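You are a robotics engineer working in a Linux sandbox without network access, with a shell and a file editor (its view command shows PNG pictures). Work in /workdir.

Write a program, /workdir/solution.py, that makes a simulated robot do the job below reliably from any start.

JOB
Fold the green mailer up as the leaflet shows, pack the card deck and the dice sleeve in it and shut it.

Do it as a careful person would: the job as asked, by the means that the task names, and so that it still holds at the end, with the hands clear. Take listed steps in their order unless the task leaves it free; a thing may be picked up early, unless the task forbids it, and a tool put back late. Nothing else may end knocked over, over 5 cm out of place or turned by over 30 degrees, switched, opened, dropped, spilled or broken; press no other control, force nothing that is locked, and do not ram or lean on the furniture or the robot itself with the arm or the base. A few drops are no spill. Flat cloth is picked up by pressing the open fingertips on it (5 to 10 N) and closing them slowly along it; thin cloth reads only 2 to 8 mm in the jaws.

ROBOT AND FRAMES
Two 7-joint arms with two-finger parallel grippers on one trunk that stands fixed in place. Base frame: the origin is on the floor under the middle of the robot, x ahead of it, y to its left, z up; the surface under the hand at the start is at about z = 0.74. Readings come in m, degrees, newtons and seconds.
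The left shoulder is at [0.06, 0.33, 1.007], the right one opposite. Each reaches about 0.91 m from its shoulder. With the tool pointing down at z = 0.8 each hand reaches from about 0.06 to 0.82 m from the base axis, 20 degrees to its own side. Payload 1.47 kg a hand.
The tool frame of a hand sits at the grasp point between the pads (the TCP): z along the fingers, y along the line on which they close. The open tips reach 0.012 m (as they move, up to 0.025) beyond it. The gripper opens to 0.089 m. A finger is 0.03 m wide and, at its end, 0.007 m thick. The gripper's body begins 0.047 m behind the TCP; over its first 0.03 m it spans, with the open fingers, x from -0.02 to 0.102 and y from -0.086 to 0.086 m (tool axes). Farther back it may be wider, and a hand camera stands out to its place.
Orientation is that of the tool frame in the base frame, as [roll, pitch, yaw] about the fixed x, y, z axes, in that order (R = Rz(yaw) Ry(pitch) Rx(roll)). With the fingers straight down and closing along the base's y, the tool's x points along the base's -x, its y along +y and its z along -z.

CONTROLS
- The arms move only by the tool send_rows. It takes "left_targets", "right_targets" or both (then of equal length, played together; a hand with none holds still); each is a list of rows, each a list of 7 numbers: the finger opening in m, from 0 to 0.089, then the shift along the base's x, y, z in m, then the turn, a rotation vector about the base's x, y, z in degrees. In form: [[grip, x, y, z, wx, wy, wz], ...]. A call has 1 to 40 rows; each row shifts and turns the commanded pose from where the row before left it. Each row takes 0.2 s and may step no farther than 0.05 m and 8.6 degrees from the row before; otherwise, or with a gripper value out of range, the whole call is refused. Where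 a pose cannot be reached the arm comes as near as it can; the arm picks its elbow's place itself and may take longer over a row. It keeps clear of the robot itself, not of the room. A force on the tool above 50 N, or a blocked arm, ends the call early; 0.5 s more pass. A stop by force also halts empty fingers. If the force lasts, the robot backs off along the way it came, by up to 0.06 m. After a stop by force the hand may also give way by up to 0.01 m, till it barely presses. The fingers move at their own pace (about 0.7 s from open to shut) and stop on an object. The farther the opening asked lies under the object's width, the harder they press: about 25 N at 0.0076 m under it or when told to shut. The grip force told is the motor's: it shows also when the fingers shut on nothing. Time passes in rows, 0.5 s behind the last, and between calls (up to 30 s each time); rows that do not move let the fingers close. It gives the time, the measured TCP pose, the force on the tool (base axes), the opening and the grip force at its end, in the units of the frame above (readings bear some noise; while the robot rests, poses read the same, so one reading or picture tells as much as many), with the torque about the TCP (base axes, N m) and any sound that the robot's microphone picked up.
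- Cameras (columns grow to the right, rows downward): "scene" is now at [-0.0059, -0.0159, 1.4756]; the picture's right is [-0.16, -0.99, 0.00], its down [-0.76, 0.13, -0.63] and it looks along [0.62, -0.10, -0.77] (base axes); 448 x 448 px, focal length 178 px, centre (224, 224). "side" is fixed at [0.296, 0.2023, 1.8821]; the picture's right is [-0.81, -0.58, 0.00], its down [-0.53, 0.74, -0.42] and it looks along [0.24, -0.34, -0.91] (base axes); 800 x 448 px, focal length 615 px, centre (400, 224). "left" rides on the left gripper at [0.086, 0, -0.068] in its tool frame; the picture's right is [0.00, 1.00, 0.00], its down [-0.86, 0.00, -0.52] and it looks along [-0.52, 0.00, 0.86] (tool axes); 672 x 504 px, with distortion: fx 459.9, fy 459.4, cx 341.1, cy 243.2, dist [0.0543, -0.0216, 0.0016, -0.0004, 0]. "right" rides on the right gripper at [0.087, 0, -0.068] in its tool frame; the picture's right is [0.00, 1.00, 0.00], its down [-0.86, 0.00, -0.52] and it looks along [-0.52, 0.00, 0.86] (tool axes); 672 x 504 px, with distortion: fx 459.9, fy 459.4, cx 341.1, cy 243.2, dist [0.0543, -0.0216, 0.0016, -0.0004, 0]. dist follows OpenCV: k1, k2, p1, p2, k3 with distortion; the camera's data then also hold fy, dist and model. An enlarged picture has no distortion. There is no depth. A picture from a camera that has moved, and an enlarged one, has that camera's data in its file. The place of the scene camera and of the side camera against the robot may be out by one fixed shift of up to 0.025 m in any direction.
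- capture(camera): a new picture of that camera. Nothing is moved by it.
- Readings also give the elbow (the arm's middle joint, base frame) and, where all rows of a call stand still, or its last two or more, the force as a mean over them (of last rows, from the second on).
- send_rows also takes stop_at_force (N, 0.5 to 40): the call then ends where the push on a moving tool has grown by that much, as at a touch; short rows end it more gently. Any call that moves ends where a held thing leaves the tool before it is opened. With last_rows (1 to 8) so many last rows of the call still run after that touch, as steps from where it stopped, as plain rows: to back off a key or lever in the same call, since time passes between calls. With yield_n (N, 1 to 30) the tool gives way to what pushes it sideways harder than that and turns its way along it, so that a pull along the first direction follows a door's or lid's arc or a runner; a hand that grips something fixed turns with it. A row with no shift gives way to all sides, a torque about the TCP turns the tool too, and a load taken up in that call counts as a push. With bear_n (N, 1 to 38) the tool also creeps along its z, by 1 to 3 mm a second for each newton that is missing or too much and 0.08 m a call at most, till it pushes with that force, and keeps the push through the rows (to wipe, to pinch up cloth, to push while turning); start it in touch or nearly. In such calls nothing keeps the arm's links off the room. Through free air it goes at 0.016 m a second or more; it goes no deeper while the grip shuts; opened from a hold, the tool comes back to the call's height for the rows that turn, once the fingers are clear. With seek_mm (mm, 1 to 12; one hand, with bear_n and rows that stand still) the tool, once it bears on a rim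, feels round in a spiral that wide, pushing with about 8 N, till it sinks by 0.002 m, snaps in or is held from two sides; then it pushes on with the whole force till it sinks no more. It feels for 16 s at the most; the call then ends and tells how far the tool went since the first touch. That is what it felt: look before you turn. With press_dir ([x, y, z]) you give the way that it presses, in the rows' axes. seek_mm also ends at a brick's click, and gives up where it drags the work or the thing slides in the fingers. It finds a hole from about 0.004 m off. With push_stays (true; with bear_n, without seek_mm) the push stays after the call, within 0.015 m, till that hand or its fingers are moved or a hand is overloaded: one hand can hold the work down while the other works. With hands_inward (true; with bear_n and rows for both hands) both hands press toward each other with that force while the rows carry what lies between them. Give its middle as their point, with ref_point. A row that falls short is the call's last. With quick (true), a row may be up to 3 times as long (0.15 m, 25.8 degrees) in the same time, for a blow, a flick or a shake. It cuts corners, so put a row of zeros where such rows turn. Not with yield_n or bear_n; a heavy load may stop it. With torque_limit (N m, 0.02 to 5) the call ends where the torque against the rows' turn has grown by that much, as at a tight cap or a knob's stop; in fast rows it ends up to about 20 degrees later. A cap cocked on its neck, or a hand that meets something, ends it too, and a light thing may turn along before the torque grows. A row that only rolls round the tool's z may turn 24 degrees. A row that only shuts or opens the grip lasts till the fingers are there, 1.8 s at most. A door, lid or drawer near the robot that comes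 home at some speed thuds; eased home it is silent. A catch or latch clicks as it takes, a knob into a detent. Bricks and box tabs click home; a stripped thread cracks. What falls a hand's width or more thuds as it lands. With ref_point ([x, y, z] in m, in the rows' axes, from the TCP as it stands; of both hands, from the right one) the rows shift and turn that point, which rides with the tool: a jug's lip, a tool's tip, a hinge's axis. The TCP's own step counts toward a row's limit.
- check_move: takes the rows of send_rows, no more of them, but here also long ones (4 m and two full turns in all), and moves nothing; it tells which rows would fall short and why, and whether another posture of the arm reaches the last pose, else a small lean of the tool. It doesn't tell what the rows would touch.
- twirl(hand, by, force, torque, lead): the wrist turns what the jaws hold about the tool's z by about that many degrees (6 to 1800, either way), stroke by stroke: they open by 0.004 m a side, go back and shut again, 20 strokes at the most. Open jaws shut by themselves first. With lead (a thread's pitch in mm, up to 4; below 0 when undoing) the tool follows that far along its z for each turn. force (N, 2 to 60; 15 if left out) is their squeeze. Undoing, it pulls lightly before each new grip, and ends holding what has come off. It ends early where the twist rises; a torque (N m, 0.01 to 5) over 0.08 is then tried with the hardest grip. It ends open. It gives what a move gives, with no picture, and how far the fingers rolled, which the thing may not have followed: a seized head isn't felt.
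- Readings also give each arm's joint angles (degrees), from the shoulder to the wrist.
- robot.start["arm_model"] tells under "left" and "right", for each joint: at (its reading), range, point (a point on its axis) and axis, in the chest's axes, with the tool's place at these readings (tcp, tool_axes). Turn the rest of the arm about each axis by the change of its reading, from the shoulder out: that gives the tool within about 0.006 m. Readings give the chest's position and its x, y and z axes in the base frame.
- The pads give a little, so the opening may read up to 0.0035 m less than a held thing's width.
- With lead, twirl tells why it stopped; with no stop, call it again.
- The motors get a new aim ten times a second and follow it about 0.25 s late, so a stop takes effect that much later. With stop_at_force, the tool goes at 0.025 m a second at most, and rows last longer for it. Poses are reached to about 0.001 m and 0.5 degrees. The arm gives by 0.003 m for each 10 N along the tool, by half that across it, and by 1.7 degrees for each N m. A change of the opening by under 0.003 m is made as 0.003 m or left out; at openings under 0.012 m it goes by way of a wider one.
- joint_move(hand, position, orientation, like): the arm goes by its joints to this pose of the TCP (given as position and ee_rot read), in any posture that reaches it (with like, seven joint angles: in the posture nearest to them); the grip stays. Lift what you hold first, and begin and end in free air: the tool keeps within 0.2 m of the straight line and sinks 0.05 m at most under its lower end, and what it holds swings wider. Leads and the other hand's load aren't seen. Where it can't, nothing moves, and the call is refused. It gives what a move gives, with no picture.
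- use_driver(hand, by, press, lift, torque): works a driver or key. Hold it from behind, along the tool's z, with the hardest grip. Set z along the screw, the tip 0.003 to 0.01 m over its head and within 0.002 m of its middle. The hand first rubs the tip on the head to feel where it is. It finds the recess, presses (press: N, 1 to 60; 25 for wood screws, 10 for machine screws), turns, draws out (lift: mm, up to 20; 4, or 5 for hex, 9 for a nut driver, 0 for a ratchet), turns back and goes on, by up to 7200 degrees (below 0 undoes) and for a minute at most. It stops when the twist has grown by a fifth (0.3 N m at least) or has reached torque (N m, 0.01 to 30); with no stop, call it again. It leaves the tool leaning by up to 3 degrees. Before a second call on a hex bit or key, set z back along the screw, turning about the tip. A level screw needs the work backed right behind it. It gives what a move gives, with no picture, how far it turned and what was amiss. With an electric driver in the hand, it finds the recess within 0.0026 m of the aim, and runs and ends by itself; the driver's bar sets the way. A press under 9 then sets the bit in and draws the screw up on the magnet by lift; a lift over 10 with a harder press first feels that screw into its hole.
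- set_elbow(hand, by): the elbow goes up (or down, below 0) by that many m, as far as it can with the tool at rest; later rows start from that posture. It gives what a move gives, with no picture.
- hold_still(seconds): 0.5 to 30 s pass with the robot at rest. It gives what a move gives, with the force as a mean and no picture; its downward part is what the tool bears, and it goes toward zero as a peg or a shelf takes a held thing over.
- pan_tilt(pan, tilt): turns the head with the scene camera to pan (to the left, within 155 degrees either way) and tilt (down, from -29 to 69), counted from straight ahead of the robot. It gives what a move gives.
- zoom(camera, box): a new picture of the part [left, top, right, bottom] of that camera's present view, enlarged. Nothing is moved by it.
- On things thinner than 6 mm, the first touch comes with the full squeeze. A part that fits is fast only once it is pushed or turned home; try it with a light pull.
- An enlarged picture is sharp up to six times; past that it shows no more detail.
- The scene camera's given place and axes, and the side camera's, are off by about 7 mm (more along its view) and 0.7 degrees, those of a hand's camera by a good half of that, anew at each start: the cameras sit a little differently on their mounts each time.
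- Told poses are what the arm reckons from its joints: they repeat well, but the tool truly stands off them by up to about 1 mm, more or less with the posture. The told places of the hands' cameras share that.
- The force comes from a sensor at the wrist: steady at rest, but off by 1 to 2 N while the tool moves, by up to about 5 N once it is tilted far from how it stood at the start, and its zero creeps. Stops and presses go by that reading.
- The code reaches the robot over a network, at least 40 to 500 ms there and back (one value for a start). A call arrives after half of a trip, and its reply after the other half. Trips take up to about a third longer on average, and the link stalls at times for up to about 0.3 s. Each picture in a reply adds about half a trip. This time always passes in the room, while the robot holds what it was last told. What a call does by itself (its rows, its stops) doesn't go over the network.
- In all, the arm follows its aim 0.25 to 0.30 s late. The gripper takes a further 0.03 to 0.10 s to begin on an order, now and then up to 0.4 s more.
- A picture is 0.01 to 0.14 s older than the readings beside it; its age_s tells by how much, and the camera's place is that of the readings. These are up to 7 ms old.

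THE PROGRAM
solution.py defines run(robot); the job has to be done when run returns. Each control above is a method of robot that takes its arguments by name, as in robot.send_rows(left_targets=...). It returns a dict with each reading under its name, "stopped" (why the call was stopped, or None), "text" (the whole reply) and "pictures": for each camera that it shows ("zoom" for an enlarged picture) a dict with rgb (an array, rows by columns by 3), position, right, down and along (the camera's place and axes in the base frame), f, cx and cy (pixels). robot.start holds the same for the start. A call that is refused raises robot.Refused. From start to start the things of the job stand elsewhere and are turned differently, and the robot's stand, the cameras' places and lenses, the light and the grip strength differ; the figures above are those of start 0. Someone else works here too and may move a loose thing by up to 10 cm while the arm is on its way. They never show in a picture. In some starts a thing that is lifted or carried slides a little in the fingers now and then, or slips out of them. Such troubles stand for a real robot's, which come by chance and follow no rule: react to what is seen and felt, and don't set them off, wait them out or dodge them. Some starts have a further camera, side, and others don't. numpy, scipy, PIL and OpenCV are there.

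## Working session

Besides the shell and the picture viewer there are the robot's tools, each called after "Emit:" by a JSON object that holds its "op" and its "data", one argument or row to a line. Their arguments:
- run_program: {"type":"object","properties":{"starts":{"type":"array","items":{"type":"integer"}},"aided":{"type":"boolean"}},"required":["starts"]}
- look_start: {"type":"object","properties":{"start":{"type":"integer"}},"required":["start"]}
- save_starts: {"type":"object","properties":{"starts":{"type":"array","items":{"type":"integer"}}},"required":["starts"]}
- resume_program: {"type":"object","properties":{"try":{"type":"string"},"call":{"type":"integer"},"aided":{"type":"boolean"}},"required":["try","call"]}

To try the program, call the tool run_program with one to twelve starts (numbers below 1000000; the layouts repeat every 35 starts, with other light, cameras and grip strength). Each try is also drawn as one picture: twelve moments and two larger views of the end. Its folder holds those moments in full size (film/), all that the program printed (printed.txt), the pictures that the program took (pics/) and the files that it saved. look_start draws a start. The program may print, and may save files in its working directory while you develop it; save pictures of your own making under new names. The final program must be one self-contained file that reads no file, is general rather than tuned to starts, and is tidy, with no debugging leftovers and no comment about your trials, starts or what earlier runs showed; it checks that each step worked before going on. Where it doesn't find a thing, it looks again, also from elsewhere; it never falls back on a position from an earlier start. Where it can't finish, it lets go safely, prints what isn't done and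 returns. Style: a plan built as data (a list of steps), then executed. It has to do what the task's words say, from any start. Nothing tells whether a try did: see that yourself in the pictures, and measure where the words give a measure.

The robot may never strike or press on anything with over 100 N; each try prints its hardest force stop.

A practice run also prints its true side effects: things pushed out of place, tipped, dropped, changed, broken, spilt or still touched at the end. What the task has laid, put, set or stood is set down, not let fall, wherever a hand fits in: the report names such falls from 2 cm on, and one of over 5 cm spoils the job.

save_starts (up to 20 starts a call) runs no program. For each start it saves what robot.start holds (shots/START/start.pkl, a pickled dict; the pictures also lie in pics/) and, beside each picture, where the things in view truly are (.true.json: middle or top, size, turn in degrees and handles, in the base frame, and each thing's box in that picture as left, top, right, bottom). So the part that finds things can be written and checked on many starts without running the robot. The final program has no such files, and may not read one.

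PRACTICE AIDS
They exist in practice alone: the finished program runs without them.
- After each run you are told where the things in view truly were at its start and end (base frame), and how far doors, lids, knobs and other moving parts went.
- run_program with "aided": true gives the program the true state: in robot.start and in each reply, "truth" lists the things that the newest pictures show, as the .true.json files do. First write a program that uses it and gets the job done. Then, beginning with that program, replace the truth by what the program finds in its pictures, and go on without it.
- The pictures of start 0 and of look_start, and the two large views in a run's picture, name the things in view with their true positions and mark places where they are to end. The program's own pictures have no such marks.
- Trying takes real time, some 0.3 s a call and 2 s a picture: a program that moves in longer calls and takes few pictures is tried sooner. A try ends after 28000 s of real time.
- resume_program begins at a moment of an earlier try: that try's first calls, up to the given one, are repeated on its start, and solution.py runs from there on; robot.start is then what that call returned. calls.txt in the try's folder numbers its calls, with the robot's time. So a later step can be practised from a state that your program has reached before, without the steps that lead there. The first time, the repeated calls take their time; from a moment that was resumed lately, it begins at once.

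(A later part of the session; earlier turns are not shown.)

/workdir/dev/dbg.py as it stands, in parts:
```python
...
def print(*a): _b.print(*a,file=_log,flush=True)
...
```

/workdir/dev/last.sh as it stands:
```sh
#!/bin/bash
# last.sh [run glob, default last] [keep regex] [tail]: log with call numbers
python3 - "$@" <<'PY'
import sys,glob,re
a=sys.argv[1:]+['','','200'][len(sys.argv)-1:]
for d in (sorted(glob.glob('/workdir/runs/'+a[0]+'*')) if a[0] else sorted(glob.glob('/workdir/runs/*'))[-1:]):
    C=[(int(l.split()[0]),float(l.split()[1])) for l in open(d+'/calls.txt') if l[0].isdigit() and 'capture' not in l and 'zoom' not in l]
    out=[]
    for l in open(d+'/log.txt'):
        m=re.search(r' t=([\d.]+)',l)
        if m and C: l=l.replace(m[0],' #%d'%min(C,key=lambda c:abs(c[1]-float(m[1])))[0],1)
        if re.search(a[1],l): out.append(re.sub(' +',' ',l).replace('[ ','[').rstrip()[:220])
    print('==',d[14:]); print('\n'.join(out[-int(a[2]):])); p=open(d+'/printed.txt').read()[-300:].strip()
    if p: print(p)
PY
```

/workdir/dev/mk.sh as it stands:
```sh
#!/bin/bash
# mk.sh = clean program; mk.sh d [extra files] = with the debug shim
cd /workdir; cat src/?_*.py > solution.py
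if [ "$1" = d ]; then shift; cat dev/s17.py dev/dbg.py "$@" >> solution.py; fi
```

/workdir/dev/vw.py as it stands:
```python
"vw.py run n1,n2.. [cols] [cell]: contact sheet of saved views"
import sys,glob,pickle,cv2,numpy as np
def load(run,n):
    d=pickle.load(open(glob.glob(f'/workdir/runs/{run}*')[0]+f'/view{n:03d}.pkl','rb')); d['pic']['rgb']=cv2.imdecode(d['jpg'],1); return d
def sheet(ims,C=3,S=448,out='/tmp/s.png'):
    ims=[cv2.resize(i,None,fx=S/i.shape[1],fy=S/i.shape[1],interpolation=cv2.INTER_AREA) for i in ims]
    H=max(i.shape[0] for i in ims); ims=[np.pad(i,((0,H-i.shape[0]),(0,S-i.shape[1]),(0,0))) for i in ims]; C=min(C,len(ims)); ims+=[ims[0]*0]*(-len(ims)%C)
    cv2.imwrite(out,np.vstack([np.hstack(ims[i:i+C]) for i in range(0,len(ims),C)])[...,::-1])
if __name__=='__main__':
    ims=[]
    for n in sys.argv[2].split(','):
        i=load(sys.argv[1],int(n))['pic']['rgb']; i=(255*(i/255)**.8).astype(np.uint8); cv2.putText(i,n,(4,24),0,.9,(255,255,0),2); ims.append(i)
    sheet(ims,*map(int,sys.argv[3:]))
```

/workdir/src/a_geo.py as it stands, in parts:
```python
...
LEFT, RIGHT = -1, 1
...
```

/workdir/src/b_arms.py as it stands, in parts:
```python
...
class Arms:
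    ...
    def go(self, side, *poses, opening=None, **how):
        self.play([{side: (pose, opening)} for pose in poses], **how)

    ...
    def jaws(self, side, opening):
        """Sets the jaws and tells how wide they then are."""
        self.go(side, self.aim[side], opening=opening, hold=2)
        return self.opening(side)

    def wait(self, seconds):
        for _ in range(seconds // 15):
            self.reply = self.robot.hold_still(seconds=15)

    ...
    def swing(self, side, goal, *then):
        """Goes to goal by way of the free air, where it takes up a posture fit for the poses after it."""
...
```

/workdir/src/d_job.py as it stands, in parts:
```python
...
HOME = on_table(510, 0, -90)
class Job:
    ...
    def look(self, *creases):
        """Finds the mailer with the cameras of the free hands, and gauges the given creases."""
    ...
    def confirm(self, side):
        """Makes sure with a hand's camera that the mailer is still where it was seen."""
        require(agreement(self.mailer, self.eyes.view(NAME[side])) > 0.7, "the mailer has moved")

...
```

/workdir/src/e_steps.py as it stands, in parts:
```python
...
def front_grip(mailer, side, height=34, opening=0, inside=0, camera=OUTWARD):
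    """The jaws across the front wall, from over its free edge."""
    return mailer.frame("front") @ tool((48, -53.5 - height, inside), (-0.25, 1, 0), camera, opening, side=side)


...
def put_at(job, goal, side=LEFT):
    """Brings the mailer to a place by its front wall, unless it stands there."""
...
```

Emit:
{"op": "run_program", "data": {
  "starts": [11,12,0,2,5,9],
  "aided": true
}}

```text
start 11: the program ran to its end; ended at 907 s after 457 calls; force stops 0; side effects: none; picture: runs/048_start11/film.png
truly, at the start (base frame, m): green mailer middle [0.416, -0.086, 0.741], turned -73.0 degrees; card deck middle [0.527, 0.232, 0.749], turned -32.0 degrees; green mailer inside top [0.42, -0.085, 0.742], turned -73.0 degrees; dice sleeve middle [0.403, -0.35, 0.751], turned 155.0 degrees; green mailer right inner wall middle [0.472, -0.266, 0.741], turned to 0.0 degrees (shut 90.0, open 0.0); green mailer right wall top middle [0.462, -0.234, 0.741], turned to 0.0 degrees (shut 90.0, open 0.0); green mailer right outer wall middle [0.452, -0.202, 0.741], turned to -0.0 degrees (shut 90.0, open 0.0); green mailer right front ear middle [0.37, -0.217, 0.741], turned to -0.0 degrees (shut 90.0, open 0.0); green mailer right back ear middle [0.528, -0.168, 0.741], turned to 0.0 degrees (shut 90.0, open 0.0); green mailer left wall top middle [0.37, 0.063, 0.741], turned to 0.0 degrees (shut 90.0, open 0.0); green mailer left outer wall middle [0.38, 0.031, 0.741], turned to -0.0 degrees (shut 90.0, open 0.0); green mailer left inner wall middle [0.361, 0.094, 0.741], turned to 0.0 degrees (shut 90.0, open 0.0); green mailer left back ear middle [0.462, 0.046, 0.741], turned to 0.0 degrees (shut 90.0, open 0.0); green mailer front wall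 middle [0.336, -0.111, 0.741], turned to 0.0 degrees (shut 90.0, open 0.0); green mailer left front ear middle [0.304, -0.003, 0.741], turned to -0.0 degrees (shut 90.0, open 0.0); green mailer right lid wing middle [0.609, -0.137, 0.741], turned to 0.0 degrees (shut 90.0, open 0.0)
truly, at the end (base frame, m): green mailer middle [0.511, 0.069, 0.741], turned -114.0 degrees; card deck middle [0.471, 0.411, 0.749], turned -32.0 degrees; green mailer inside top [0.515, 0.067, 0.742], turned -114.0 degrees; dice sleeve middle [0.455, -0.403, 0.751], turned 155.0 degrees; green mailer left lid wing middle [0.603, 0.144, 0.856], turned to 1.1 degrees (shut 90.0, open 0.0); green mailer left inner wall middle [0.557, 0.173, 0.812], turned to 20.7 degrees (shut 90.0, open 0.0); green mailer right lid wing middle [0.519, -0.05, 0.856], turned to 0.0 degrees (shut 90.0, open 0.0); green mailer left wall top middle [0.565, 0.192, 0.786], turned to 66.0 degrees (shut 90.0, open 0.0); green mailer tuck flap middle [0.563, 0.046, 0.936], turned to -0.0 degrees (shut 90.0, open 0.0); green mailer left front ear middle [0.519, 0.161, 0.77], turned to 91.5 degrees (shut 90.0, open 0.0); green mailer left outer wall middle [0.556, 0.173, 0.763], turned to 43.8 degrees (shut 90.0, open 0.0); green mailer left back ear middle [0.575, 0.139, 0.771], turned to 86.0 degrees (shut 90.0, open 0.0); green mailer lid middle [0.562, 0.047, 0.855], turned to -0.3 degrees (shut 90.0, open 0.0); green mailer right wall top middle [0.476, -0.013, 0.803], turned to 88.6 degrees (shut 90.0, open 0.0); green mailer front wall middle [0.463, 0.09, 0.772], turned to 91.1 degrees (shut 90.0, open 0.0); green mailer right back ear middle [0.504, -0.025, 0.771], turned to 89.5 degrees (shut 90.0, open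 0.0)
truly, parts that move: green mailer right inner wall turns from 90 (shut) to 0 (open) degrees: 0 at the start, 0 to 107 on the way, 91.8 at the end; green mailer right wall top turns from 90 (shut) to 0 (open) degrees: 0 at the start, 0 to 103.1 on the way, 88.6 at the end; green mailer right outer wall turns from 90 (shut) to 0 (open) degrees: -0 at the start, -0 to 90.4 on the way, 89.6 at the end; green mailer right front ear turns from 90 (shut) to 0 (open) degrees: -0 at the start, -9.2 to 164.6 on the way, 89.5 at the end; green mailer right back ear turns from 90 (shut) to 0 (open) degrees: 0 at the start, -35.1 to 155.7 on the way, 89.5 at the end; green mailer left wall top turns from 90 (shut) to 0 (open) degrees: 0 at the start, 0 to 122.1 on the way, 66 at the end; green mailer left outer wall turns from 90 (shut) to 0 (open) degrees: -0 at the start, -0 to 90.4 on the way, 43.8 at the end; green mailer left inner wall turns from 90 (shut) to 0 (open) degrees: 0 at the start, -6.2 to 83.6 on the way, 20.7 at the end

start 12: the program ran to its end; ended at 827 s after 440 calls; force stops 0; side effects: none; picture: runs/048_start12/film.png
truly, at the start (base frame, m): green mailer middle [0.583, -0.095, 0.741], turned -51.0 degrees; card deck middle [0.514, 0.188, 0.749], turned -112.0 degrees; green mailer inside top [0.586, -0.093, 0.742], turned -51.0 degrees; dice sleeve middle [0.513, -0.497, 0.751], turned 154.0 degrees; green mailer left inner wall middle [0.466, 0.052, 0.741], turned to 0.0 degrees (shut 90.0, open 0.0); green mailer left wall top middle [0.486, 0.026, 0.741], turned to 0.0 degrees (shut 90.0, open 0.0); green mailer left outer wall middle [0.507, 0.0, 0.741], turned to -0.0 degrees (shut 90.0, open 0.0);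 green mailer left back ear middle [0.578, 0.044, 0.741], turned to 0.0 degrees (shut 90.0, open 0.0); green mailer left front ear middle [0.449, -0.059, 0.741], turned to -0.0 degrees (shut 90.0, open 0.0); green mailer left lid wing middle [0.649, 0.093, 0.741], turned to 0.0 degrees (shut 90.0, open 0.0); green mailer back wall middle [0.649, -0.042, 0.741], turned to -0.0 degrees (shut 90.0, open 0.0); green mailer front wall middle [0.518, -0.148, 0.741], turned to 0.0 degrees (shut 90.0, open 0.0); green mailer right front ear middle [0.588, -0.234, 0.741], turned to -0.0 degrees (shut 90.0, open 0.0); green mailer lid middle [0.714, 0.01, 0.741], turned to -0.0 degrees (shut 90.0, open 0.0); green mailer right outer wall middle [0.659, -0.19, 0.741], turned to -0.0 degrees (shut 90.0, open 0.0); green mailer tuck flap middle [0.777, 0.06, 0.741], turned to -0.0 degrees (shut 90.0, open 0.0)
truly, at the end (base frame, m): green mailer middle [0.51, -0.07, 0.741], turned -68.0 degrees; card deck middle [0.484, 0.407, 0.749], turned -112.0 degrees; green mailer inside top [0.513, -0.068, 0.742], turned -68.0 degrees; dice sleeve middle [0.513, -0.497, 0.751], turned 154.0 degrees; green mailer left lid wing middle [0.55, 0.06, 0.852], turned to 1.0 degrees (shut 90.0, open 0.0); green mailer tuck flap middle [0.611, -0.029, 0.927], turned to -0.0 degrees (shut 90.0, open 0.0); green mailer right lid wing middle [0.63, -0.136, 0.852], turned to 0.3 degrees (shut 90.0, open 0.0); green mailer left inner wall middle [0.439, 0.104, 0.743], turned to 1.1 degrees (shut 90.0, open 0.0); green mailer right inner wall middle [0.58, -0.244, 0.741], turned to 0.1 degrees (shut 90.0, open 0.0); green mailer left back ear middle [0.512, 0.029, 0.776], turned to 83.6 degrees (shut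 90.0, open 0.0); green mailer lid middle [0.59, -0.038, 0.851], turned to -0.2 degrees (shut 90.0, open 0.0); green mailer left wall top middle [0.452, 0.074, 0.742], turned to 1.0 degrees (shut 90.0, open 0.0); green mailer right front ear middle [0.514, -0.163, 0.771], turned to 91.4 degrees (shut 90.0, open 0.0); green mailer right wall top middle [0.568, -0.214, 0.741], turned to 0.2 degrees (shut 90.0, open 0.0); green mailer left outer wall middle [0.464, 0.043, 0.741], turned to 0.5 degrees (shut 90.0, open 0.0); green mailer right outer wall middle [0.555, -0.183, 0.741], turned to 0.1 degrees (shut 90.0, open 0.0)
truly, parts that move: green mailer left inner wall turns from 90 (shut) to 0 (open) degrees: 0 at the start, 0 to 3.1 on the way, 1.1 at the end; green mailer left wall top turns from 90 (shut) to 0 (open) degrees: 0 at the start, 0 to 5 on the way, 1 at the end; green mailer left outer wall turns from 90 (shut) to 0 (open) degrees: -0 at the start, -0 to 2.6 on the way, 0.5 at the end; green mailer left back ear turns from 90 (shut) to 0 (open) degrees: 0 at the start, -1.2 to 154.1 on the way, 83.6 at the end; green mailer left front ear turns from 90 (shut) to 0 (open) degrees: -0 at the start, -10.4 to 165.7 on the way, 90.4 at the end; green mailer left lid wing turns from 90 (shut) to 0 (open) degrees: 0 at the start, 0 to 1 on the way, 1 at the end; green mailer back wall turns from 90 (shut) to 0 (open) degrees: -0 at the start, -0.6 to 145 on the way, 73.4 at the end; green mailer front wall turns from 90 (shut) to 0 (open) degrees: 0 at the start, 0 to 146 on the way, 87.8 at the end

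start 0: the program ran to its end; ended at 1226 s after 618 calls; force stops 0; side effects: none; picture: runs/048_start0/film.png
truly, at the start (base frame, m): green mailer middle [0.528, -0.086, 0.741], turned -117.0 degrees; card deck middle [0.695, 0.146, 0.749], turned 143.0 degrees; green mailer inside top [0.532, -0.088, 0.742], turned -117.0 degrees; dice sleeve middle [0.56, -0.461, 0.751], turned 1.0 degrees; green mailer right inner wall middle [0.443, -0.254, 0.741], turned to 0.0 degrees (shut 90.0, open 0.0); green mailer right wall top middle [0.458, -0.224, 0.741], turned to 0.0 degrees (shut 90.0, open 0.0); green mailer right outer wall middle [0.473, -0.195, 0.741], turned to -0.0 degrees (shut 90.0, open 0.0); green mailer right front ear middle [0.404, -0.148, 0.741], turned to -0.0 degrees (shut 90.0, open 0.0); green mailer right back ear middle [0.551, -0.223, 0.741], turned to 0.0 degrees (shut 90.0, open 0.0); green mailer front wall middle [0.453, -0.048, 0.741], turned to 0.0 degrees (shut 90.0, open 0.0); green mailer right lid wing middle [0.631, -0.257, 0.741], turned to 0.0 degrees (shut 90.0, open 0.0); green mailer back wall middle [0.604, -0.125, 0.741], turned to -0.0 degrees (shut 90.0, open 0.0)
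truly, at the end (base frame, m): green mailer middle [0.496, 0.002, 0.741], turned -85.0 degrees; card deck middle [0.499, -0.001, 0.751], turned 96.0 degrees; green mailer inside top [0.5, 0.003, 0.742], turned -85.0 degrees; dice sleeve middle [0.48, 0.031, 0.771], turned 95.0 degrees; green mailer left wall top middle [0.488, 0.091, 0.803], turned to 90.0 degrees (shut 90.0, open 0.0); green mailer right wall top middle [0.504, -0.086, 0.803], turned to 88.0 degrees (shut 90.0, open 0.0); green mailer left outer wall middle [0.488, 0.093, 0.772], turned to 89.6 degrees (shut 90.0, open 0.0); green mailer left lid wing middle [0.489, 0.085, 0.778], turned to 88.0 degrees (shut 90.0, open 0.0); green mailer right outer wall middle [0.504, -0.088, 0.772], turned to 89.6 degrees (shut 90.0, open 0.0); green mailer left back ear middle [0.518, 0.093, 0.77], turned to 89.5 degrees (shut 90.0, open 0.0); green mailer right front ear middle [0.474, -0.089, 0.771], turned to 89.5 degrees (shut 90.0, open 0.0); green mailer left inner wall middle [0.488, 0.088, 0.773], turned to 90.4 degrees (shut 90.0, open 0.0); green mailer right inner wall middle [0.504, -0.084, 0.773], turned to 92.1 degrees (shut 90.0, open 0.0); green mailer right lid wing middle [0.503, -0.075, 0.778], turned to 103.2 degrees (shut 90.0, open 0.0); green mailer left front ear middle [0.458, 0.088, 0.771], turned to 89.5 degrees (shut 90.0, open 0.0); green mailer right back ear middle [0.533, -0.083, 0.77], turned to 89.5 degrees (shut 90.0, open 0.0)
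truly, parts that move: green mailer right inner wall turns from 90 (shut) to 0 (open) degrees: 0 at the start, 0 to 107.1 on the way, 92.1 at the end; green mailer right wall top turns from 90 (shut) to 0 (open) degrees: 0 at the start, 0 to 103.7 on the way, 88 at the end; green mailer right outer wall turns from 90 (shut) to 0 (open) degrees: -0 at the start, -0 to 90.4 on the way, 89.6 at the end; green mailer right front ear turns from 90 (shut) to 0 (open) degrees: -0 at the start, -10.2 to 166.9 on the way, 89.5 at the end; green mailer right back ear turns from 90 (shut) to 0 (open) degrees: 0 at the start, -35.3 to 154.1 on the way, 89.5 at the end; green mailer front wall turns from 90 (shut) to 0 (open) degrees: 0 at the start, 0 to 146 on the way, 89.4 at the end; green mailer right lid wing turns from 90 (shut) to 0 (open) degrees: 0 at the start, 0 to 172 on the way, 103.2 at the end; green mailer back wall turns from 90 (shut) to 0 (open) degrees: -0 at the start, -0.9 to 145.9 on the way, 90.9 at the end

start 2: the program ran to its end; ended at 138 s after 71 calls; force stops 0; side effects: none; picture: runs/048_start2/film.png
truly, at the start (base frame, m): green mailer middle [0.598, -0.132, 0.741], turned -119.0 degrees; card deck middle [0.743, 0.091, 0.751], turned 124.0 degrees; green mailer inside top [0.601, -0.134, 0.742], turned -119.0 degrees; dice sleeve middle [0.735, -0.438, 0.751], turned -151.0 degrees
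truly, at the end (base frame, m): green mailer middle [0.598, -0.132, 0.741], turned -119.0 degrees; card deck middle [0.532, 0.41, 0.749], turned 123.0 degrees; green mailer inside top [0.601, -0.134, 0.742], turned -119.0 degrees; dice sleeve middle [0.735, -0.438, 0.751], turned -151.0 degrees; green mailer right lid wing middle [0.694, -0.307, 0.741], turned to 0.0 degrees (shut 90.0, open 0.0); green mailer right inner wall middle [0.506, -0.297, 0.741], turned to -0.0 degrees (shut 90.0, open 0.0); green mailer left inner wall middle [0.689, 0.032, 0.741], turned to -0.0 degrees (shut 90.0, open 0.0); green mailer right back ear middle [0.616, -0.27, 0.741], turned to 0.0 degrees (shut 90.0, open 0.0); green mailer left front ear middle [0.58, 0.006, 0.741], turned to -0.0 degrees (shut 90.0, open 0.0); green mailer right wall top middle [0.522, -0.268, 0.741], turned to -0.0 degrees (shut 90.0, open 0.0); green mailer left wall top middle [0.673, 0.003, 0.741], turned to -0.0 degrees (shut 90.0, open 0.0); green mailer right outer wall middle [0.539, -0.239, 0.741], turned to 0.0 degrees (shut 90.0, open 0.0); green mailer left outer wall middle [0.657, -0.026, 0.741], turned to 0.0 degrees (shut 90.0, open 0.0); green mailer lid middle [0.745, -0.214, 0.741], turned to 0.0 degrees (shut 90.0, open 0.0); green mailer back wall middle [0.672, -0.173, 0.741], turned to 0.0 degrees (shut 90.0, open 0.0); green mailer front wall middle [0.524, -0.091, 0.741], turned to -0.0 degrees (shut 90.0, open 0.0)
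truly, parts that move: green mailer right inner wall turns from 90 (shut) to 0 (open) degrees: 0 at the start, 0 to 0 on the way, -0 at the end; green mailer right wall top turns from 90 (shut) to 0 (open) degrees: 0 at the start, 0 to 0 on the way, -0 at the end; green mailer right outer wall turns from 90 (shut) to 0 (open) degrees: -0 at the start, -0 to -0 on the way, 0 at the end; green mailer right back ear turns from 90 (shut) to 0 (open) degrees: 0 at the start, 0 to 0 on the way, 0 at the end; green mailer right front ear turns from 90 (shut) to 0 (open) degrees: -0 at the start, -0 to -0 on the way, -0 at the end; green mailer right lid wing turns from 90 (shut) to 0 (open) degrees: 0 at the start, 0 to 0 on the way, 0 at the end; green mailer back wall turns from 90 (shut) to 0 (open) degrees: 0 at the start, 0 to 0 on the way, 0 at the end; green mailer front wall turns from 90 (shut) to 0 (open) degrees: -0 at the start, -0 to -0 on the way, -0 at the end

start 5: the program ran to its end; ended at 1258 s after 659 calls; force stops 1, the hardest at 50 N; side effects: none; picture: runs/048_start5/film.png
truly, at the start (base frame, m): green mailer middle [0.576, -0.162, 0.741], turned -14.0 degrees; card deck middle [0.63, 0.289, 0.749], turned -174.0 degrees; green mailer inside top [0.577, -0.158, 0.742], turned -14.0 degrees; dice sleeve middle [0.5, -0.395, 0.751], turned 54.0 degrees; green mailer left front ear middle [0.447, -0.215, 0.741], turned to -0.0 degrees (shut 90.0, open 0.0); green mailer front wall middle [0.555, -0.244, 0.741], turned to 0.0 degrees (shut 90.0, open 0.0); green mailer left lid wing middle [0.515, 0.028, 0.741], turned to 0.0 degrees (shut 90.0, open 0.0); green mailer left outer wall middle [0.458, -0.132,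 0.741], turned to -0.0 degrees (shut 90.0, open 0.0); green mailer left wall top middle [0.425, -0.124, 0.741], turned to -0.0 degrees (shut 90.0, open 0.0); green mailer left back ear middle [0.488, -0.054, 0.741], turned to 0.0 degrees (shut 90.0, open 0.0); green mailer left inner wall middle [0.393, -0.116, 0.741], turned to -0.0 degrees (shut 90.0, open 0.0); green mailer right front ear middle [0.664, -0.27, 0.741], turned to -0.0 degrees (shut 90.0, open 0.0); green mailer tuck flap middle [0.636, 0.079, 0.741], turned to -0.0 degrees (shut 90.0, open 0.0); green mailer lid middle [0.617, 0.001, 0.741], turned to -0.0 degrees (shut 90.0, open 0.0); green mailer back wall middle [0.597, -0.08, 0.741], turned to -0.0 degrees (shut 90.0, open 0.0); green mailer right outer wall middle [0.694, -0.192, 0.741], turned to -0.0 degrees (shut 90.0, open 0.0)
truly, at the end (base frame, m): green mailer middle [0.512, 0.003, 0.741], turned -91.0 degrees; card deck middle [0.512, 0.001, 0.751], turned 88.0 degrees; dice sleeve middle [0.499, 0.005, 0.772], turned 89.0 degrees; green mailer left wall top middle [0.514, 0.092, 0.803], turned to 88.4 degrees (shut 90.0, open 0.0); green mailer right wall top middle [0.51, -0.086, 0.803], turned to 96.2 degrees (shut 90.0, open 0.0); green mailer left outer wall middle [0.514, 0.094, 0.772], turned to 89.6 degrees (shut 90.0, open 0.0); green mailer right outer wall middle [0.51, -0.088, 0.772], turned to 89.6 degrees (shut 90.0, open 0.0); green mailer left inner wall middle [0.514, 0.089, 0.773], turned to 91.6 degrees (shut 90.0, open 0.0); green mailer right inner wall middle [0.51, -0.083, 0.772], turned to 83.9 degrees (shut 90.0, open 0.0); green mailer left lid wing middle [0.513, 0.082, 0.778], turned to 98.4 degrees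 (shut 90.0, open 0.0); green mailer left front ear middle [0.483, 0.092, 0.771], turned to 89.5 degrees (shut 90.0, open 0.0); green mailer right back ear middle [0.539, -0.086, 0.77], turned to 89.5 degrees (shut 90.0, open 0.0); green mailer right lid wing middle [0.51, -0.074, 0.778], turned to 103.2 degrees (shut 90.0, open 0.0); green mailer right front ear middle [0.48, -0.085, 0.771], turned to 89.5 degrees (shut 90.0, open 0.0); green mailer left back ear middle [0.543, 0.091, 0.77], turned to 89.5 degrees (shut 90.0, open 0.0); green mailer lid middle [0.512, 0.003, 0.801], turned to 91.1 degrees (shut 90.0, open 0.0)
truly, parts that move: green mailer left front ear turns from 90 (shut) to 0 (open) degrees: -0 at the start, -9.3 to 165.5 on the way, 89.5 at the end; green mailer front wall turns from 90 (shut) to 0 (open) degrees: 0 at the start, 0 to 145.5 on the way, 89.3 at the end; green mailer left lid wing turns from 90 (shut) to 0 (open) degrees: 0 at the start, 0 to 172 on the way, 98.4 at the end; green mailer left outer wall turns from 90 (shut) to 0 (open) degrees: -0 at the start, -0 to 90.4 on the way, 89.6 at the end; green mailer left wall top turns from 90 (shut) to 0 (open) degrees: -0 at the start, -0 to 103.8 on the way, 88.4 at the end; green mailer left back ear turns from 90 (shut) to 0 (open) degrees: 0 at the start, -1.2 to 155.9 on the way, 89.5 at the end; green mailer left inner wall turns from 90 (shut) to 0 (open) degrees: -0 at the start, -0 to 106.9 on the way, 91.6 at the end; green mailer right front ear turns from 90 (shut) to 0 (open) degrees: -0 at the start, -9.3 to 166.4 on the way, 89.5 at the end

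start 9: the program ran to its end; ended at 1255 s after 671 calls; force stops 0; side effects: none; picture: runs/048_start9/film.png
truly, at the start (base frame, m): green mailer middle [0.491, -0.104, 0.741], turned -6.0 degrees; card deck middle [0.463, 0.361, 0.749], turned 125.0 degrees; green mailer inside top [0.492, -0.1, 0.742], turned -6.0 degrees; dice sleeve middle [0.448, -0.285, 0.751], turned -37.0 degrees; green mailer front wall middle [0.483, -0.188, 0.741], turned to 0.0 degrees (shut 90.0, open 0.0); green mailer right front ear middle [0.594, -0.198, 0.741], turned to -0.0 degrees (shut 90.0, open 0.0); green mailer tuck flap middle [0.516, 0.142, 0.741], turned to -0.0 degrees (shut 90.0, open 0.0); green mailer lid middle [0.508, 0.063, 0.741], turned to -0.0 degrees (shut 90.0, open 0.0); green mailer right outer wall middle [0.613, -0.117, 0.741], turned to -0.0 degrees (shut 90.0, open 0.0); green mailer left lid wing middle [0.403, 0.074, 0.741], turned to 0.0 degrees (shut 90.0, open 0.0); green mailer right wall top middle [0.646, -0.12, 0.741], turned to 0.0 degrees (shut 90.0, open 0.0); green mailer left front ear middle [0.372, -0.176, 0.741], turned to -0.0 degrees (shut 90.0, open 0.0); green mailer right inner wall middle [0.678, -0.123, 0.741], turned to 0.0 degrees (shut 90.0, open 0.0); green mailer back wall middle [0.5, -0.02, 0.741], turned to -0.0 degrees (shut 90.0, open 0.0); green mailer right lid wing middle [0.613, 0.053, 0.741], turned to 0.0 degrees (shut 90.0, open 0.0); green mailer left back ear middle [0.388, -0.011, 0.741], turned to 0.0 degrees (shut 90.0, open 0.0)
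truly, at the end (base frame, m): green mailer middle [0.511, 0.005, 0.741], turned -90.0 degrees; card deck middle [0.513, 0.004, 0.751], turned -90.0 degrees; green mailer inside top [0.515, 0.005, 0.742], turned -90.0 degrees; dice sleeve middle [0.497, 0.003, 0.772], turned 91.0 degrees; green mailer left wall top middle [0.511, 0.094, 0.803], turned to 90.4 degrees (shut 90.0, open 0.0); green mailer right wall top middle [0.511, -0.084, 0.803], turned to 87.3 degrees (shut 90.0, open 0.0); green mailer left outer wall middle [0.511, 0.096, 0.772], turned to 89.6 degrees (shut 90.0, open 0.0); green mailer right outer wall middle [0.511, -0.086, 0.772], turned to 89.6 degrees (shut 90.0, open 0.0); green mailer left inner wall middle [0.511, 0.091, 0.773], turned to 89.7 degrees (shut 90.0, open 0.0); green mailer left lid wing middle [0.511, 0.084, 0.778], turned to 98.0 degrees (shut 90.0, open 0.0); green mailer left front ear middle [0.481, 0.094, 0.771], turned to 89.5 degrees (shut 90.0, open 0.0); green mailer left back ear middle [0.541, 0.094, 0.77], turned to 89.5 degrees (shut 90.0, open 0.0); green mailer right inner wall middle [0.511, -0.081, 0.773], turned to 92.0 degrees (shut 90.0, open 0.0); green mailer right front ear middle [0.481, -0.084, 0.771], turned to 89.5 degrees (shut 90.0, open 0.0); green mailer right lid wing middle [0.511, -0.072, 0.778], turned to 103.2 degrees (shut 90.0, open 0.0); green mailer right back ear middle [0.541, -0.084, 0.77], turned to 89.5 degrees (shut 90.0, open 0.0)
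truly, parts that move: green mailer front wall turns from 90 (shut) to 0 (open) degrees: 0 at the start, 0 to 145.8 on the way, 89.4 at the end; green mailer right front ear turns from 90 (shut) to 0 (open) degrees: -0 at the start, -9.8 to 163.4 on the way, 89.5 at the end; green mailer tuck flap turns from 90 (shut) to 0 (open) degrees: -0 at the start, -0 to 133.9 on the way, 88.3 at the end; green mailer lid turns from 90 (shut) to 0 (open) degrees: -0 at the start, -0.6 to 91.3 on the way, 91.3 at the end; green mailer right outer wall turns from 90 (shut) to 0 (open) degrees: -0 at the start, -0.9 to 90.4 on the way, 89.6 at the end; green mailer left lid wing turns from 90 (shut) to 0 (open) degrees: 0 at the start, 0 to 172 on the way, 98 at the end; green mailer right wall top turns from 90 (shut) to 0 (open) degrees: 0 at the start, 0 to 88.6 on the way, 87.3 at the end; green mailer left front ear turns from 90 (shut) to 0 (open) degrees: -0 at the start, -9.8 to 168.8 on the way, 89.5 at the end
```

```bash
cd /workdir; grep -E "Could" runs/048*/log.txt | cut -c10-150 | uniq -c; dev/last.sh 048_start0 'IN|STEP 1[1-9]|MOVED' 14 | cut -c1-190
```

```text
      1 start0/log.txt:Could not roll in the right side wall: the front and back walls do not stand square
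      1 start0/log.txt:Could not press the lid home: a crease stands at 87 degrees
      2 start11/log.txt:Could not roll in the left side wall: the side flap is in the fingers' way
      2 start11/log.txt:Could not roll in the left side wall: the mailer is not to be found
      3 start12/log.txt:Could not roll in the right side wall: the front and back walls do not stand square
      1 start12/log.txt:Could not roll in the right side wall: the mailer has moved
      4 start2/log.txt:Could not put the dice sleeve aside: the dice sleeve is out of reach
      1 start5/log.txt:Could not roll in the right side wall: the front and back walls do not stand square
      1 start5/log.txt:Could not roll in the left side wall: the front and back walls do not stand square
      1 start5/log.txt:Could not roll in the left side wall: stopped in row 18 (right hand): the force on the tool passed its limit at 50 N (the read
      2 start9/log.txt:Could not roll in the right side wall: the front and back walls do not stand square
== 048_start0
set_down<pack:1155 #471 |l e=0,0,0 F=1,0,0 g=67.2 dbox=-1,1,0,1 INcard=0,3,10,0,0
STEP 12 pack call=478
set_down<pack:1155 #496 |r e=0,0,0 F=0,0,0 g=34.4 dbox=-1,1,0,1 INdice=-0,-12,31,-1,0
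STEP 13 fold_flaps call=503
swing:373<squeeze_wing<fold_flaps:1220 #515 |r e=1,0,1 F=0,1,0 g=88.8 dbox=-2,1,0,0 INdice=-31,-12,31,8,5
let_go<fold_flaps:1221 #522 |l e=0,-1,0 F=1,0,-1 g=28.0 dbox=1,3,0,-1 INcard=3,2,10,1,0 wR=172
STEP 14 shut_lid call=555
shut_lid:1265 #566 |l e=-2,-1,1 F=-1,0,2 g=48.0 dbox=-1,0,0,0 INdice=-32,-12,30,4,17 tu=112 li=69 wR=103 wL=98
shut_lid:1267 #569 |l e=9,-1,12 F=9,1,13 g=76.0 dbox=-1,0,0,0 INdice=-31,-13,30,2,22 li=73 tu=102 wR=103 wL=94
 MOVED dice sleeve [0.501, 0.033, 0.771] [0.482, 0.032, 0.771] 97.0 22
STEP 15 press_lid call=582
press_lid:1287 #587 |l e=1,-1,29 F=1,0,-1 g=0.0 dbox=-1,1,0,0 INdice=-27,-14,31,1,8 li=78 tu=100 wR=103 !! stopped in row 12 (left hand): the force on the tool changed by as much as was aske
press_lid:1289 #589 |l e=-2,1,1 F=2,0,0 g=0.0 dbox=-1,1,0,0 INdice=-30,-13,30,0,21 li=86 tu=94 wR=103
STEP 15 press_lid call=602
```

```bash
cd /workdir && dev/last.sh 048_start12 '' 900 | sed -n '/STEP 9/,$p' | grep -v "put_at" | head -24 | cut -c1-150 | sed 's/<roll_side:[0-9]*//; s/dbox=/d=/'
```

```text
STEP 9 roll_side call=230
 look roll_side:967 v43 q=0.89 err=-0.1,-0.5,0.1 fr=88/88 ba=65/64
swing:373<hold_side #253 |l e=1,-1,0 F=0,0,0 g=88.8 d=0,0,0,-0 beL=84 ba=64 beR=83
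 agree confirm:703<hold_side v44 0.81
swing:373<raise_back<hold_side #256 |r e=0,-1,-1 F=0,0,0 g=88.8 d=0,0,0,-0 beR=83 beL=84 ba=64
raise_back:805<hold_side #257 |r e=0,-1,0 F=0,0,0 g=24.0 d=0,0,0,-0 beR=83 beL=84 ba=64
raise_back:806<hold_side #258 |r e=0,-1,0 F=0,0,0 g=24.0 d=0,0,0,-0 beR=83 ba=64 beL=84
pinch:625<raise_back<hold_side #259 |r e=0,-1,0 F=0,0,0 g=15.9 d=0,0,0,-0 beR=83 ba=64 beL=84
pinch:625<raise_back<hold_side #260 |r e=0,-1,0 F=0,0,0 g=7.6 d=0,0,0,-0 beR=83 ba=64 beL=84
pinch:626<raise_back<hold_side #261 |r e=0,-1,0 F=0,0,0 g=1.9 d=1,-1,0,-0 beR=84 ba=64 beL=84
glide:648<raise_back<hold_side #262 |r e=0,-1,0 F=0,-1,0 g=1.9 d=3,2,0,-2 beR=82 fr=87
hold_side #263 |l e=0,1,0 F=0,0,0 g=31.6 d=3,2,0,-2 beR=82 beL=84
hold_side #264 |l e=0,0,-1 F=0,0,0 g=31.6 d=3,2,0,-2 beR=82 beL=84 fr=87
pinch:625<hold_side #265 |l e=0,0,0 F=0,0,0 g=15.7 d=3,2,0,-2 beR=82 beL=84 fr=87
pinch:625<hold_side #266 |l e=0,0,0 F=0,0,0 g=7.3 d=3,2,0,-2 beR=82 beL=87 fr=87
pinch:626<hold_side #267 |l e=0,1,0 F=-2,1,0 g=2.4 d=4,1,0,-2 beR=83
let_go:632<hold_side #268 |r e=0,-1,0 F=0,-1,0 g=28.1 d=6,2,0,-0 beR=83
let_go:634<hold_side #269 |r e=-1,-1,0 F=0,0,0 g=28.1 d=6,2,0,-0 beR=83
 look roll_side:968 v45 q=0.91 err=-0.7,-0.3,0.5 fr=83/88 ba=91/90
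hold_side #274 |l e=2,-2,13 F=-6,4,22 g=2.4 d=2,0,0,0 beL=93 beR=83
relieve:350<hold_side #275 |l e=1,0,2 F=-1,0,3 g=2.4 d=4,-1,0,0 beR=83
 look roll_side:968 v46 q=0.98 err=0.1,-0.5,0.5 fr=82/90 ba=93/92
hold_side #277 |l e=4,-3,18 F=-8,6,30 g=2.4 d=-0,0,0,-1 beR=83
relieve:350<hold_side #278 |l e=1,0,3 F=-1,1,3 g=2.4 d=1,0,0,-1 beR=83
```

```bash
cd /workdir && dev/last.sh 048_start0 '' 900 | sed -n '/STEP 13/,$p' | head -15 | cut -c1-150 | sed 's/<fold_flaps:[0-9]*//; s/dbox=/d=/'; sed -n '509,518p' runs/048_start0/calls.txt | paste -sd' '; python3 - <<'E'
import pickle,glob
for f in sorted(glob.glob('/workdir/runs/048_start0/view*.pkl')):
    d=pickle.load(open(f,'rb'))
    if 'fold_flaps' in d['where']:
        print(f[-7:-4],d['t'],d['cam'],[(t['name'][:4],t['centre'],t['yaw'],t.get('tilt')) for t in d['truth'] if t['name'] in('card deck','dice sleeve')])
print([t for t in d['things'].values() if t['name']=='dice sleeve'])
E
```

```text
STEP 13 fold_flaps call=503
 item dice packed:1128 v77 True s=1.57 q=0.77 err=0.3,9.5,-0.3
 item dice packed:1128 v77 True s=1.69 q=0.92 err=1.3,-0.2,-0.2
swing:373<hold_front #505 |l e=1,-1,0 F=1,0,0 g=88.8 d=-2,1,0,1
hold_front #507 |l e=1,-1,0 F=1,0,0 g=32.0 d=-2,1,0,1
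hold_front #508 |l e=0,0,0 F=1,0,0 g=32.0 d=-2,1,0,1
pinch:625<hold_front #509 |l e=-1,0,0 F=1,0,-1 g=16.0 d=-2,1,0,1
pinch:625<hold_front #510 |l e=-1,0,0 F=1,0,-1 g=8.0 d=-2,1,0,1
pinch:626<hold_front #511 |l e=-1,0,0 F=1,0,0 g=2.0 d=-2,1,0,-0
glide:648<hold_front #512 |l e=-1,0,0 F=0,0,0 g=2.0 d=-2,1,0,-0
 look fold_flaps:1219 v79 q=0.90 err=2.1,-1.0,-0.1 fr=90/90 ba=91/90
 item dice packed v79 True s=1.66 q=0.91 err=-0.6,16.8,-0.5
 item dice packed v79 True s=1.72 q=0.92 err=0.8,0.9,-0.7
swing:373<squeeze_wing #515 |r e=1,0,1 F=0,1,0 g=88.8 d=-2,1,0,0 INdice=-31,-12,31,8,5
squeeze_wing #516 |r e=0,0,1 F=0,1,0 g=0.0 d=-2,1,0,0
509 995.6 s send_rows 510 997.1 s send_rows 511 998.7 s send_rows 512 999.6 s send_rows 513 999.8 s capture 514 1002.1 s joint_move 515 1004.4 s send_rows 516 1006.1 s send_rows 517 1009.6 s send_rows 518 1011.9 s send_rows
078 989.8 right [('card', [0.512, 0.001, 0.751], 90.0, 0), ('dice', [0.497, 0.0, 0.772], 89.0, 0)]
079 999.6 right [('card', [0.513, 0.0, 0.752], 89.0, 0), ('dice', [0.498, 0.0, 0.772], 89.0, 0)]
[{'name': 'dice sleeve', 'centre': [0.48, 0.031, 0.771], 'size': [0.104, 0.026, 0.022], 'yaw': 95.0, 'tilt': 19, 'foot_top_z': [0.743, 0.799]}]
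```

```bash
cd /workdir && cat > /tmp/e.py <<'E'
_END=14
def watch(job,n,tag):
    o=[]
    for i in range(n):
        r=job.eyes.robot.capture(camera='right'); T={t['name']:t for t in r['truth']}
        s=' '.join(str([round(1000*c) for c in T[k]['centre']]+[T[k]['yaw'],T[k].get('tilt')]).replace(' ','') for k in('green mailer','card deck','dice sleeve') if k in T)
        if not o or o[-1][1]!=s: o.append((i,s))
    print(tag,n); [print('  ',*x) for x in o]
def fold_flaps(job):
    arms,mailer=job.arms,job.mailer; side=LEFT
    put_at(job, HOME); job.look()
    g=front_grip(mailer, side, 46)
    arms.swing(side, front_grip(mailer, side, 120), g); job.confirm(-side)
    arms.jaws(side, 32); arms.go(side, g, step=15, hold=1)
    arms.wait(15); watch(job,3,'open')
    arms.jaws(side,8); arms.go(side,g,opening=0); watch(job,40,'pinched')
    arms.wait(15); watch(job,3,'later')
    raise SystemExit
E
cp runs/044_start6/state14_420.pkl runs/044_start6/state13_420.pkl; f=runs/044_start6/state13_420.pkl; echo "_RES=(13,_p.loads(_64.b64decode('$(base64 -w0 $f)')))" > /tmp/res.py; dev/mk.sh d /tmp/res.py /tmp/e.py
```

```text
(no output)
```

Emit:
{"op": "resume_program", "data": {
  "try": "044_start6",
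  "call": 420,
  "aided": true
}}

```text
start 6: the program ran to its end; ended at 793 s after 57 calls; force stops 0; side effects: mo box front is still touched; picture: runs/049_start6/film.png
truly, at the start (base frame, m): green mailer middle [0.5, 0.128, 0.741], turned -104.0 degrees; card deck middle [0.623, 0.431, 0.749], turned 98.0 degrees; green mailer inside top [0.504, 0.127, 0.742], turned -104.0 degrees; dice sleeve middle [0.417, -0.246, 0.751], turned -122.0 degrees; green mailer right inner wall middle [0.453, -0.054, 0.741], turned to 0.0 degrees (shut 90.0, open 0.0); green mailer right wall top middle [0.461, -0.022, 0.741], turned to 0.0 degrees (shut 90.0, open 0.0); green mailer right outer wall middle [0.469, 0.01, 0.741], turned to -0.0 degrees (shut 90.0, open 0.0); green mailer right back ear middle [0.552, -0.001, 0.741], turned to 0.0 degrees (shut 90.0, open 0.0); green mailer right front ear middle [0.392, 0.04, 0.741], turned to -0.0 degrees (shut 90.0, open 0.0); green mailer right lid wing middle [0.637, -0.017, 0.741], turned to 0.0 degrees (shut 90.0, open 0.0); green mailer left front ear middle [0.448, 0.257, 0.741], turned to -0.0 degrees (shut 90.0, open 0.0); green mailer back wall middle [0.582, 0.107, 0.741], turned to -0.0 degrees (shut 90.0, open 0.0); green mailer front wall middle [0.418, 0.149, 0.741], turned to 0.0 degrees (shut 90.0, open 0.0); green mailer left inner wall middle [0.547, 0.31, 0.741], turned to 0.0 degrees (shut 90.0, open 0.0); green mailer left wall top middle [0.539, 0.278, 0.741], turned to 0.0 degrees (shut 90.0, open 0.0); green mailer left outer wall middle [0.53, 0.246, 0.741], turned to -0.0 degrees (shut 90.0, open 0.0)
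truly, at the end (base frame, m): green mailer middle [0.512, 0.001, 0.741], turned -90.0 degrees; card deck middle [0.514, 0.0, 0.752], turned -91.0 degrees; green mailer inside top [0.516, 0.001, 0.742], turned -90.0 degrees; dice sleeve middle [0.498, -0.001, 0.772], turned -91.0 degrees; green mailer left wall top middle [0.512, 0.09, 0.803], turned to 87.9 degrees (shut 90.0, open 0.0); green mailer front wall middle [0.459, 0.001, 0.772], turned to 90.8 degrees (shut 90.0, open 0.0); green mailer left inner wall middle [0.512, 0.087, 0.773], turned to 92.4 degrees (shut 90.0, open 0.0); green mailer left outer wall middle [0.512, 0.092, 0.772], turned to 89.6 degrees (shut 90.0, open 0.0); green mailer left back ear middle [0.542, 0.089, 0.77], turned to 89.5 degrees (shut 90.0, open 0.0); green mailer back wall middle [0.565, 0.001, 0.772], turned to 90.1 degrees (shut 90.0, open 0.0); green mailer left lid wing middle [0.565, 0.107, 0.856], turned to 1.2 degrees (shut 90.0, open 0.0); green mailer lid middle [0.565, 0.001, 0.855], turned to -0.3 degrees (shut 90.0, open 0.0); green mailer right front ear middle [0.482, -0.088, 0.77], turned to 89.5 degrees (shut 90.0, open 0.0); green mailer right wall top middle [0.512, -0.088, 0.803], turned to 89.9 degrees (shut 90.0, open 0.0); green mailer right inner wall middle [0.512, -0.086, 0.773], turned to 90.4 degrees (shut 90.0, open 0.0); green mailer right outer wall middle [0.512, -0.09, 0.772], turned to 89.6 degrees (shut 90.0, open 0.0)
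truly, parts that move: green mailer right inner wall turns from 90 (shut) to 0 (open) degrees: 0 at the start, 0 to 90.5 on the way, 90.4 at the end; green mailer right wall top turns from 90 (shut) to 0 (open) degrees: 0 at the start, 0 to 89.9 on the way, 89.9 at the end; green mailer right outer wall turns from 90 (shut) to 0 (open) degrees: -0 at the start, -0 to 89.6 on the way, 89.6 at the end; green mailer right back ear turns from 90 (shut) to 0 (open) degrees: 0 at the start, 0 to 89.5 on the way, 89.5 at the end; green mailer right front ear turns from 90 (shut) to 0 (open) degrees: -0 at the start, -0 to 89.5 on the way, 89.5 at the end; green mailer right lid wing turns from 90 (shut) to 0 (open) degrees: 0 at the start, 0 to 0.1 on the way, 0.1 at the end; green mailer left front ear turns from 90 (shut) to 0 (open) degrees: -0 at the start, -0 to 89.5 on the way, 89.5 at the end; green mailer back wall turns from 90 (shut) to 0 (open) degrees: -0 at the start, -0 to 90.1 on the way, 90.1 at the end
```

```bash
cd /workdir && tail -32 runs/049*/log.txt | cut -c1-130
```

```text
STEP 13 fold_flaps call=420
  look fold_flaps:1499 v2 q=0.94 err=0.9,-0.8,-0.2 fr=91/91 ba=91/90 
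swing<fold_flaps:1501 t=750.2 |l e=0,0,1 F=0,1,1 g=88.7 dbox=-1,1,0,0 INcard=-1,3,10,0,0 INdice=1,-14,31,0,0 
fold_flaps:1502 t=752.0 |l e=0,0,1 F=0,1,1 g=31.9 dbox=-1,1,0,0 
fold_flaps:1502 t=753.8 |l e=0,0,1 F=1,2,1 g=31.9 dbox=-1,1,0,0 
open 3
   0 [510,0,741,-90.0,0] [513,1,751,-90.0,0] [496,-1,772,-90.0,0]
fold_flaps:1504 t=771.1 |l e=0,0,1 F=1,1,1 g=8.1 dbox=-1,1,0,0 
fold_flaps:1504 t=772.1 |l e=0,0,1 F=0,2,2 g=1.9 dbox=1,2,0,0 
pinched 40
   0 [512,1,741,-90.0,0] [514,0,752,-91.0,0] [498,-1,772,-91.0,0]
later 3
   0 [512,1,741,-90.0,0] [514,0,752,-91.0,0] [498,-1,772,-91.0,0]
```

```bash
cd /workdir
dev/last.sh 048_start2 'item|look' 8 | cut -c1-120; dev/last.sh 048_start11 '' 900 | sed -n '/STEP 10/,$p' | sed -n '1,/Could/p' | grep -v "put_at" | tail -19 | cut -c1-150 | sed 's/<roll_side:[0-9]*//; s/dbox=/d=/; s/ .eR=[0-9]*//g; s/|r e=[^|]*|/|/'
```

```text
== 048_start2
 item card find v6 True s=1.84 q=0.00 err=-25.0,-5.0,-4.0
 item card hover:1038 v7 True s=2.18 q=0.87 err=0.4,2.9,-0.2
 item card hover:1038 v8 True s=2.15 q=0.87 err=-0.8,2.9,-0.3
 item dice find v9 True s=1.29 q=0.00 err=143.0,146.0,-53.0
 item dice hover:1038 v10 True s=1.58 q=0.49 err=147.2,203.9,63.4
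 look v12 q=0.99 err=-0.5,0.8,-0.1 edge=422.0
 look v14 q=0.99 err=-0.5,1.2,-0.1 edge=422.0
 look v16 q=0.99 err=-0.8,0.3,-0.1 edge=422.0
pinch:625<hold_side #332 |r e=0,0,-1 F=0,0,0 g=21.2 d=-1,-0,0,1 beL=83
pinch:625<hold_side #333 |r e=0,0,-1 F=0,0,0 g=13.1 d=-1,-0,0,1 beL=83
pinch:626<hold_side #334 |r e=0,0,-1 F=0,0,0 g=6.5 d=0,1,0,1 beL=83
 look roll_side:968 v49 q=0.91 err=0.4,0.7,-1.0 fr=91/88 ba=91/90
swing #337 |l e=0,0,0 F=0,-1,1 g=88.4 d=-0,-1,0,0
glide #338 |r e=0,0,0 F=0,0,0 g=6.5 d=-1,-1,-0,1
roll_side:980 #339 |l e=0,0,0 F=0,-1,0 g=0.0 d=-1,-1,-0,1
roll_side:981 #340 |l e=0,0,0 F=0,0,0 g=0.0 d=-1,-1,1,1 oL=5
glide #341 |r e=0,0,-1 F=-1,-1,0 g=6.5 d=-0,-2,1,1 iL=7 rL=8 oL=16
roll_side:983 #342 |l e=0,1,1 F=0,0,1 g=0.0 d=-1,-2,0,1 iL=4 rL=4 oL=85
roll_side:984 #343 |l e=2,1,4 F=1,1,6 g=0.0 d=-1,-3,0,1 rL=57 iL=6
roll_side:985 #344 |l e=1,-1,3 F=0,-1,5 g=0.0 d=-1,-2,0,1 rL=104 iL=12
roll_side:986 #345 |l e=0,1,2 F=0,-1,1 g=0.0 d=-0,-2,0,1 iL=4 rL=76
roll_side:987 #346 |l e=0,1,1 F=0,-1,1 g=63.2 d=-0,-2,0,1 iL=6 oL=77
roll_side:989 #347 |l e=0,0,1 F=0,-1,1 g=63.2 d=-0,-2,0,1 rL=93 iL=6 oL=78
roll_side:989 #348 |l e=1,0,2 F=0,0,3 g=54.0 d=-1,-2,0,1 iL=12 oL=77
roll_side:989 #349 |l e=1,2,3 F=1,1,4 g=47.5 d=-1,-3,0,0 iL=17 oL=81 feL=113
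roll_side:989 #350 |l e=0,-3,10 F=-5,-4,16 g=43.9 d=-0,-2,0,0 rL=31 iL=84 feL=124
Could not roll in the left side wall: the side flap is in the fingers' way
```

```bash
cd /workdir && for r in 048_start9 048_start11 048_start0 044_start7; do dev/last.sh $r '^roll_side' 900 | grep -E "oL|oR|rR|rL|iR|iL" | sed -E 's/^roll_side:([0-9]*) #[0-9]* \|. e=([^ ]*) F=[^ ]* g=([0-9]*)[^ ]* dbox=[^,]*,([^,]*),[^ ]*/\1 d\4/; s/ (.e[LR]|fr|ba)=[0-9]*//g' | awk '/^(98[3-9]|96[0-9]) /' | paste -sd';' | sed 's/  */ /g' | cut -c1-700; echo; done; dev/py dev/vw.py 048_start2 9,10 2 500
```

```text
983 d1 iR=3 rR=5 oR=87;984 d2 rR=59 iR=8;985 d2 rR=73 iR=25;986 d2 iR=14 rR=64;987 d2 rR=69 iR=17 oR=85;989 d2 rR=77 iR=19;989 d2 rR=82 iR=20 oR=86;989 d2 rR=84 iR=21 oR=86;989 d2 rR=78 iR=48 oR=86;989 d1 rR=73 iR=72;989 d1 rR=78 iR=83;983 d2 rL=3;984 d1 rL=76 iL=6;985 d2 rL=103 iL=14;986 d2 iL=4 rL=77;987 d2 iL=6 oL=77;989 d2 rL=93 iL=6 oL=80;989 d2 iL=16 oL=79;989 d3 iL=14;989 d3 rL=102 iL=19;989 d2 rL=103 iL=38;989 d2 rL=102 iL=56

983 d1 iR=3 rR=20 oR=83;984 d2 rR=62 iR=7;985 d1 rR=103 iR=12;986 d1 iR=4 rR=74;987 d1 rR=85 iR=5 oR=79;989 d1 iR=6 oR=81;989 d1 rR=93 iR=8 oR=85;989 d-0 rR=93 iR=7;989 d1 rR=100 iR=22;989 d-0 rR=100 iR=41;989 d-0 rR=100 iR=58;983 d-2 iL=4 rL=4 oL=85;984 d-3 rL=57 iL=6;985 d-2 rL=104 iL=12;986 d-2 iL=4 rL=76;987 d-2 iL=6 oL=77;989 d-2 rL=93 iL=6 oL=78;989 d-2 iL=12 oL=77;989 d-3 iL=17 oL=81;989 d-2 rL=31 iL=84;983 d-1 iL=43 rL=56 oL=51;984 d-1 iL=50 rL=66 oL=53;985 d-2 iL=67 rL=49 oL=57;986 d-1 iL=52 rL=59 oL=55;987 d-1 iL=43 rL=54 oL=30;989 d-1 iL=49 rL=65 oL=30;989 d-2 iL=49 rL=72 oL=38;989 d-4 iL=38 rL=82 oL=42;989 d-5 iL=-6 rL=122 oL=42

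983 d-0 iR=3 rR=3 oR=87;984 d2 rR=62 iR=8;985 d1 rR=103 iR=10;986 d-0 iR=4 rR=76;987 d-0 rR=87 iR=6 oR=78;989 d-0 iR=6 oR=80;989 d-0 iR=11 oR=78;989 d-0 iR=12 oR=86;989 d-0 rR=103 iR=17;989 d-0 rR=104 iR=36;989 d-0 rR=104 iR=52;983 d0 iL=3 rL=3 oL=87;984 d-2 rL=66 iL=7;985 d0 rL=104 iL=11;986 d0 iL=4 rL=76;987 d0 rL=87 iL=6 oL=77;989 d0 iL=7 oL=78;989 d-1 iL=13 oL=80;989 d0 rL=93 iL=10 oL=86;989 d0 iL=32;989 d0 rL=102 iL=39;989 d0 rL=102 iL=56

968 d-8 oL=8;969 d-8 iR=10 oL=8 rR=10;986 d-3 rR=75 iR=105;986 d-3 rR=86 iR=94;969 d-0 rL=3 oL=5;986 d-1 rL=75 iL=105;986 d-1 rL=77 iL=103
```

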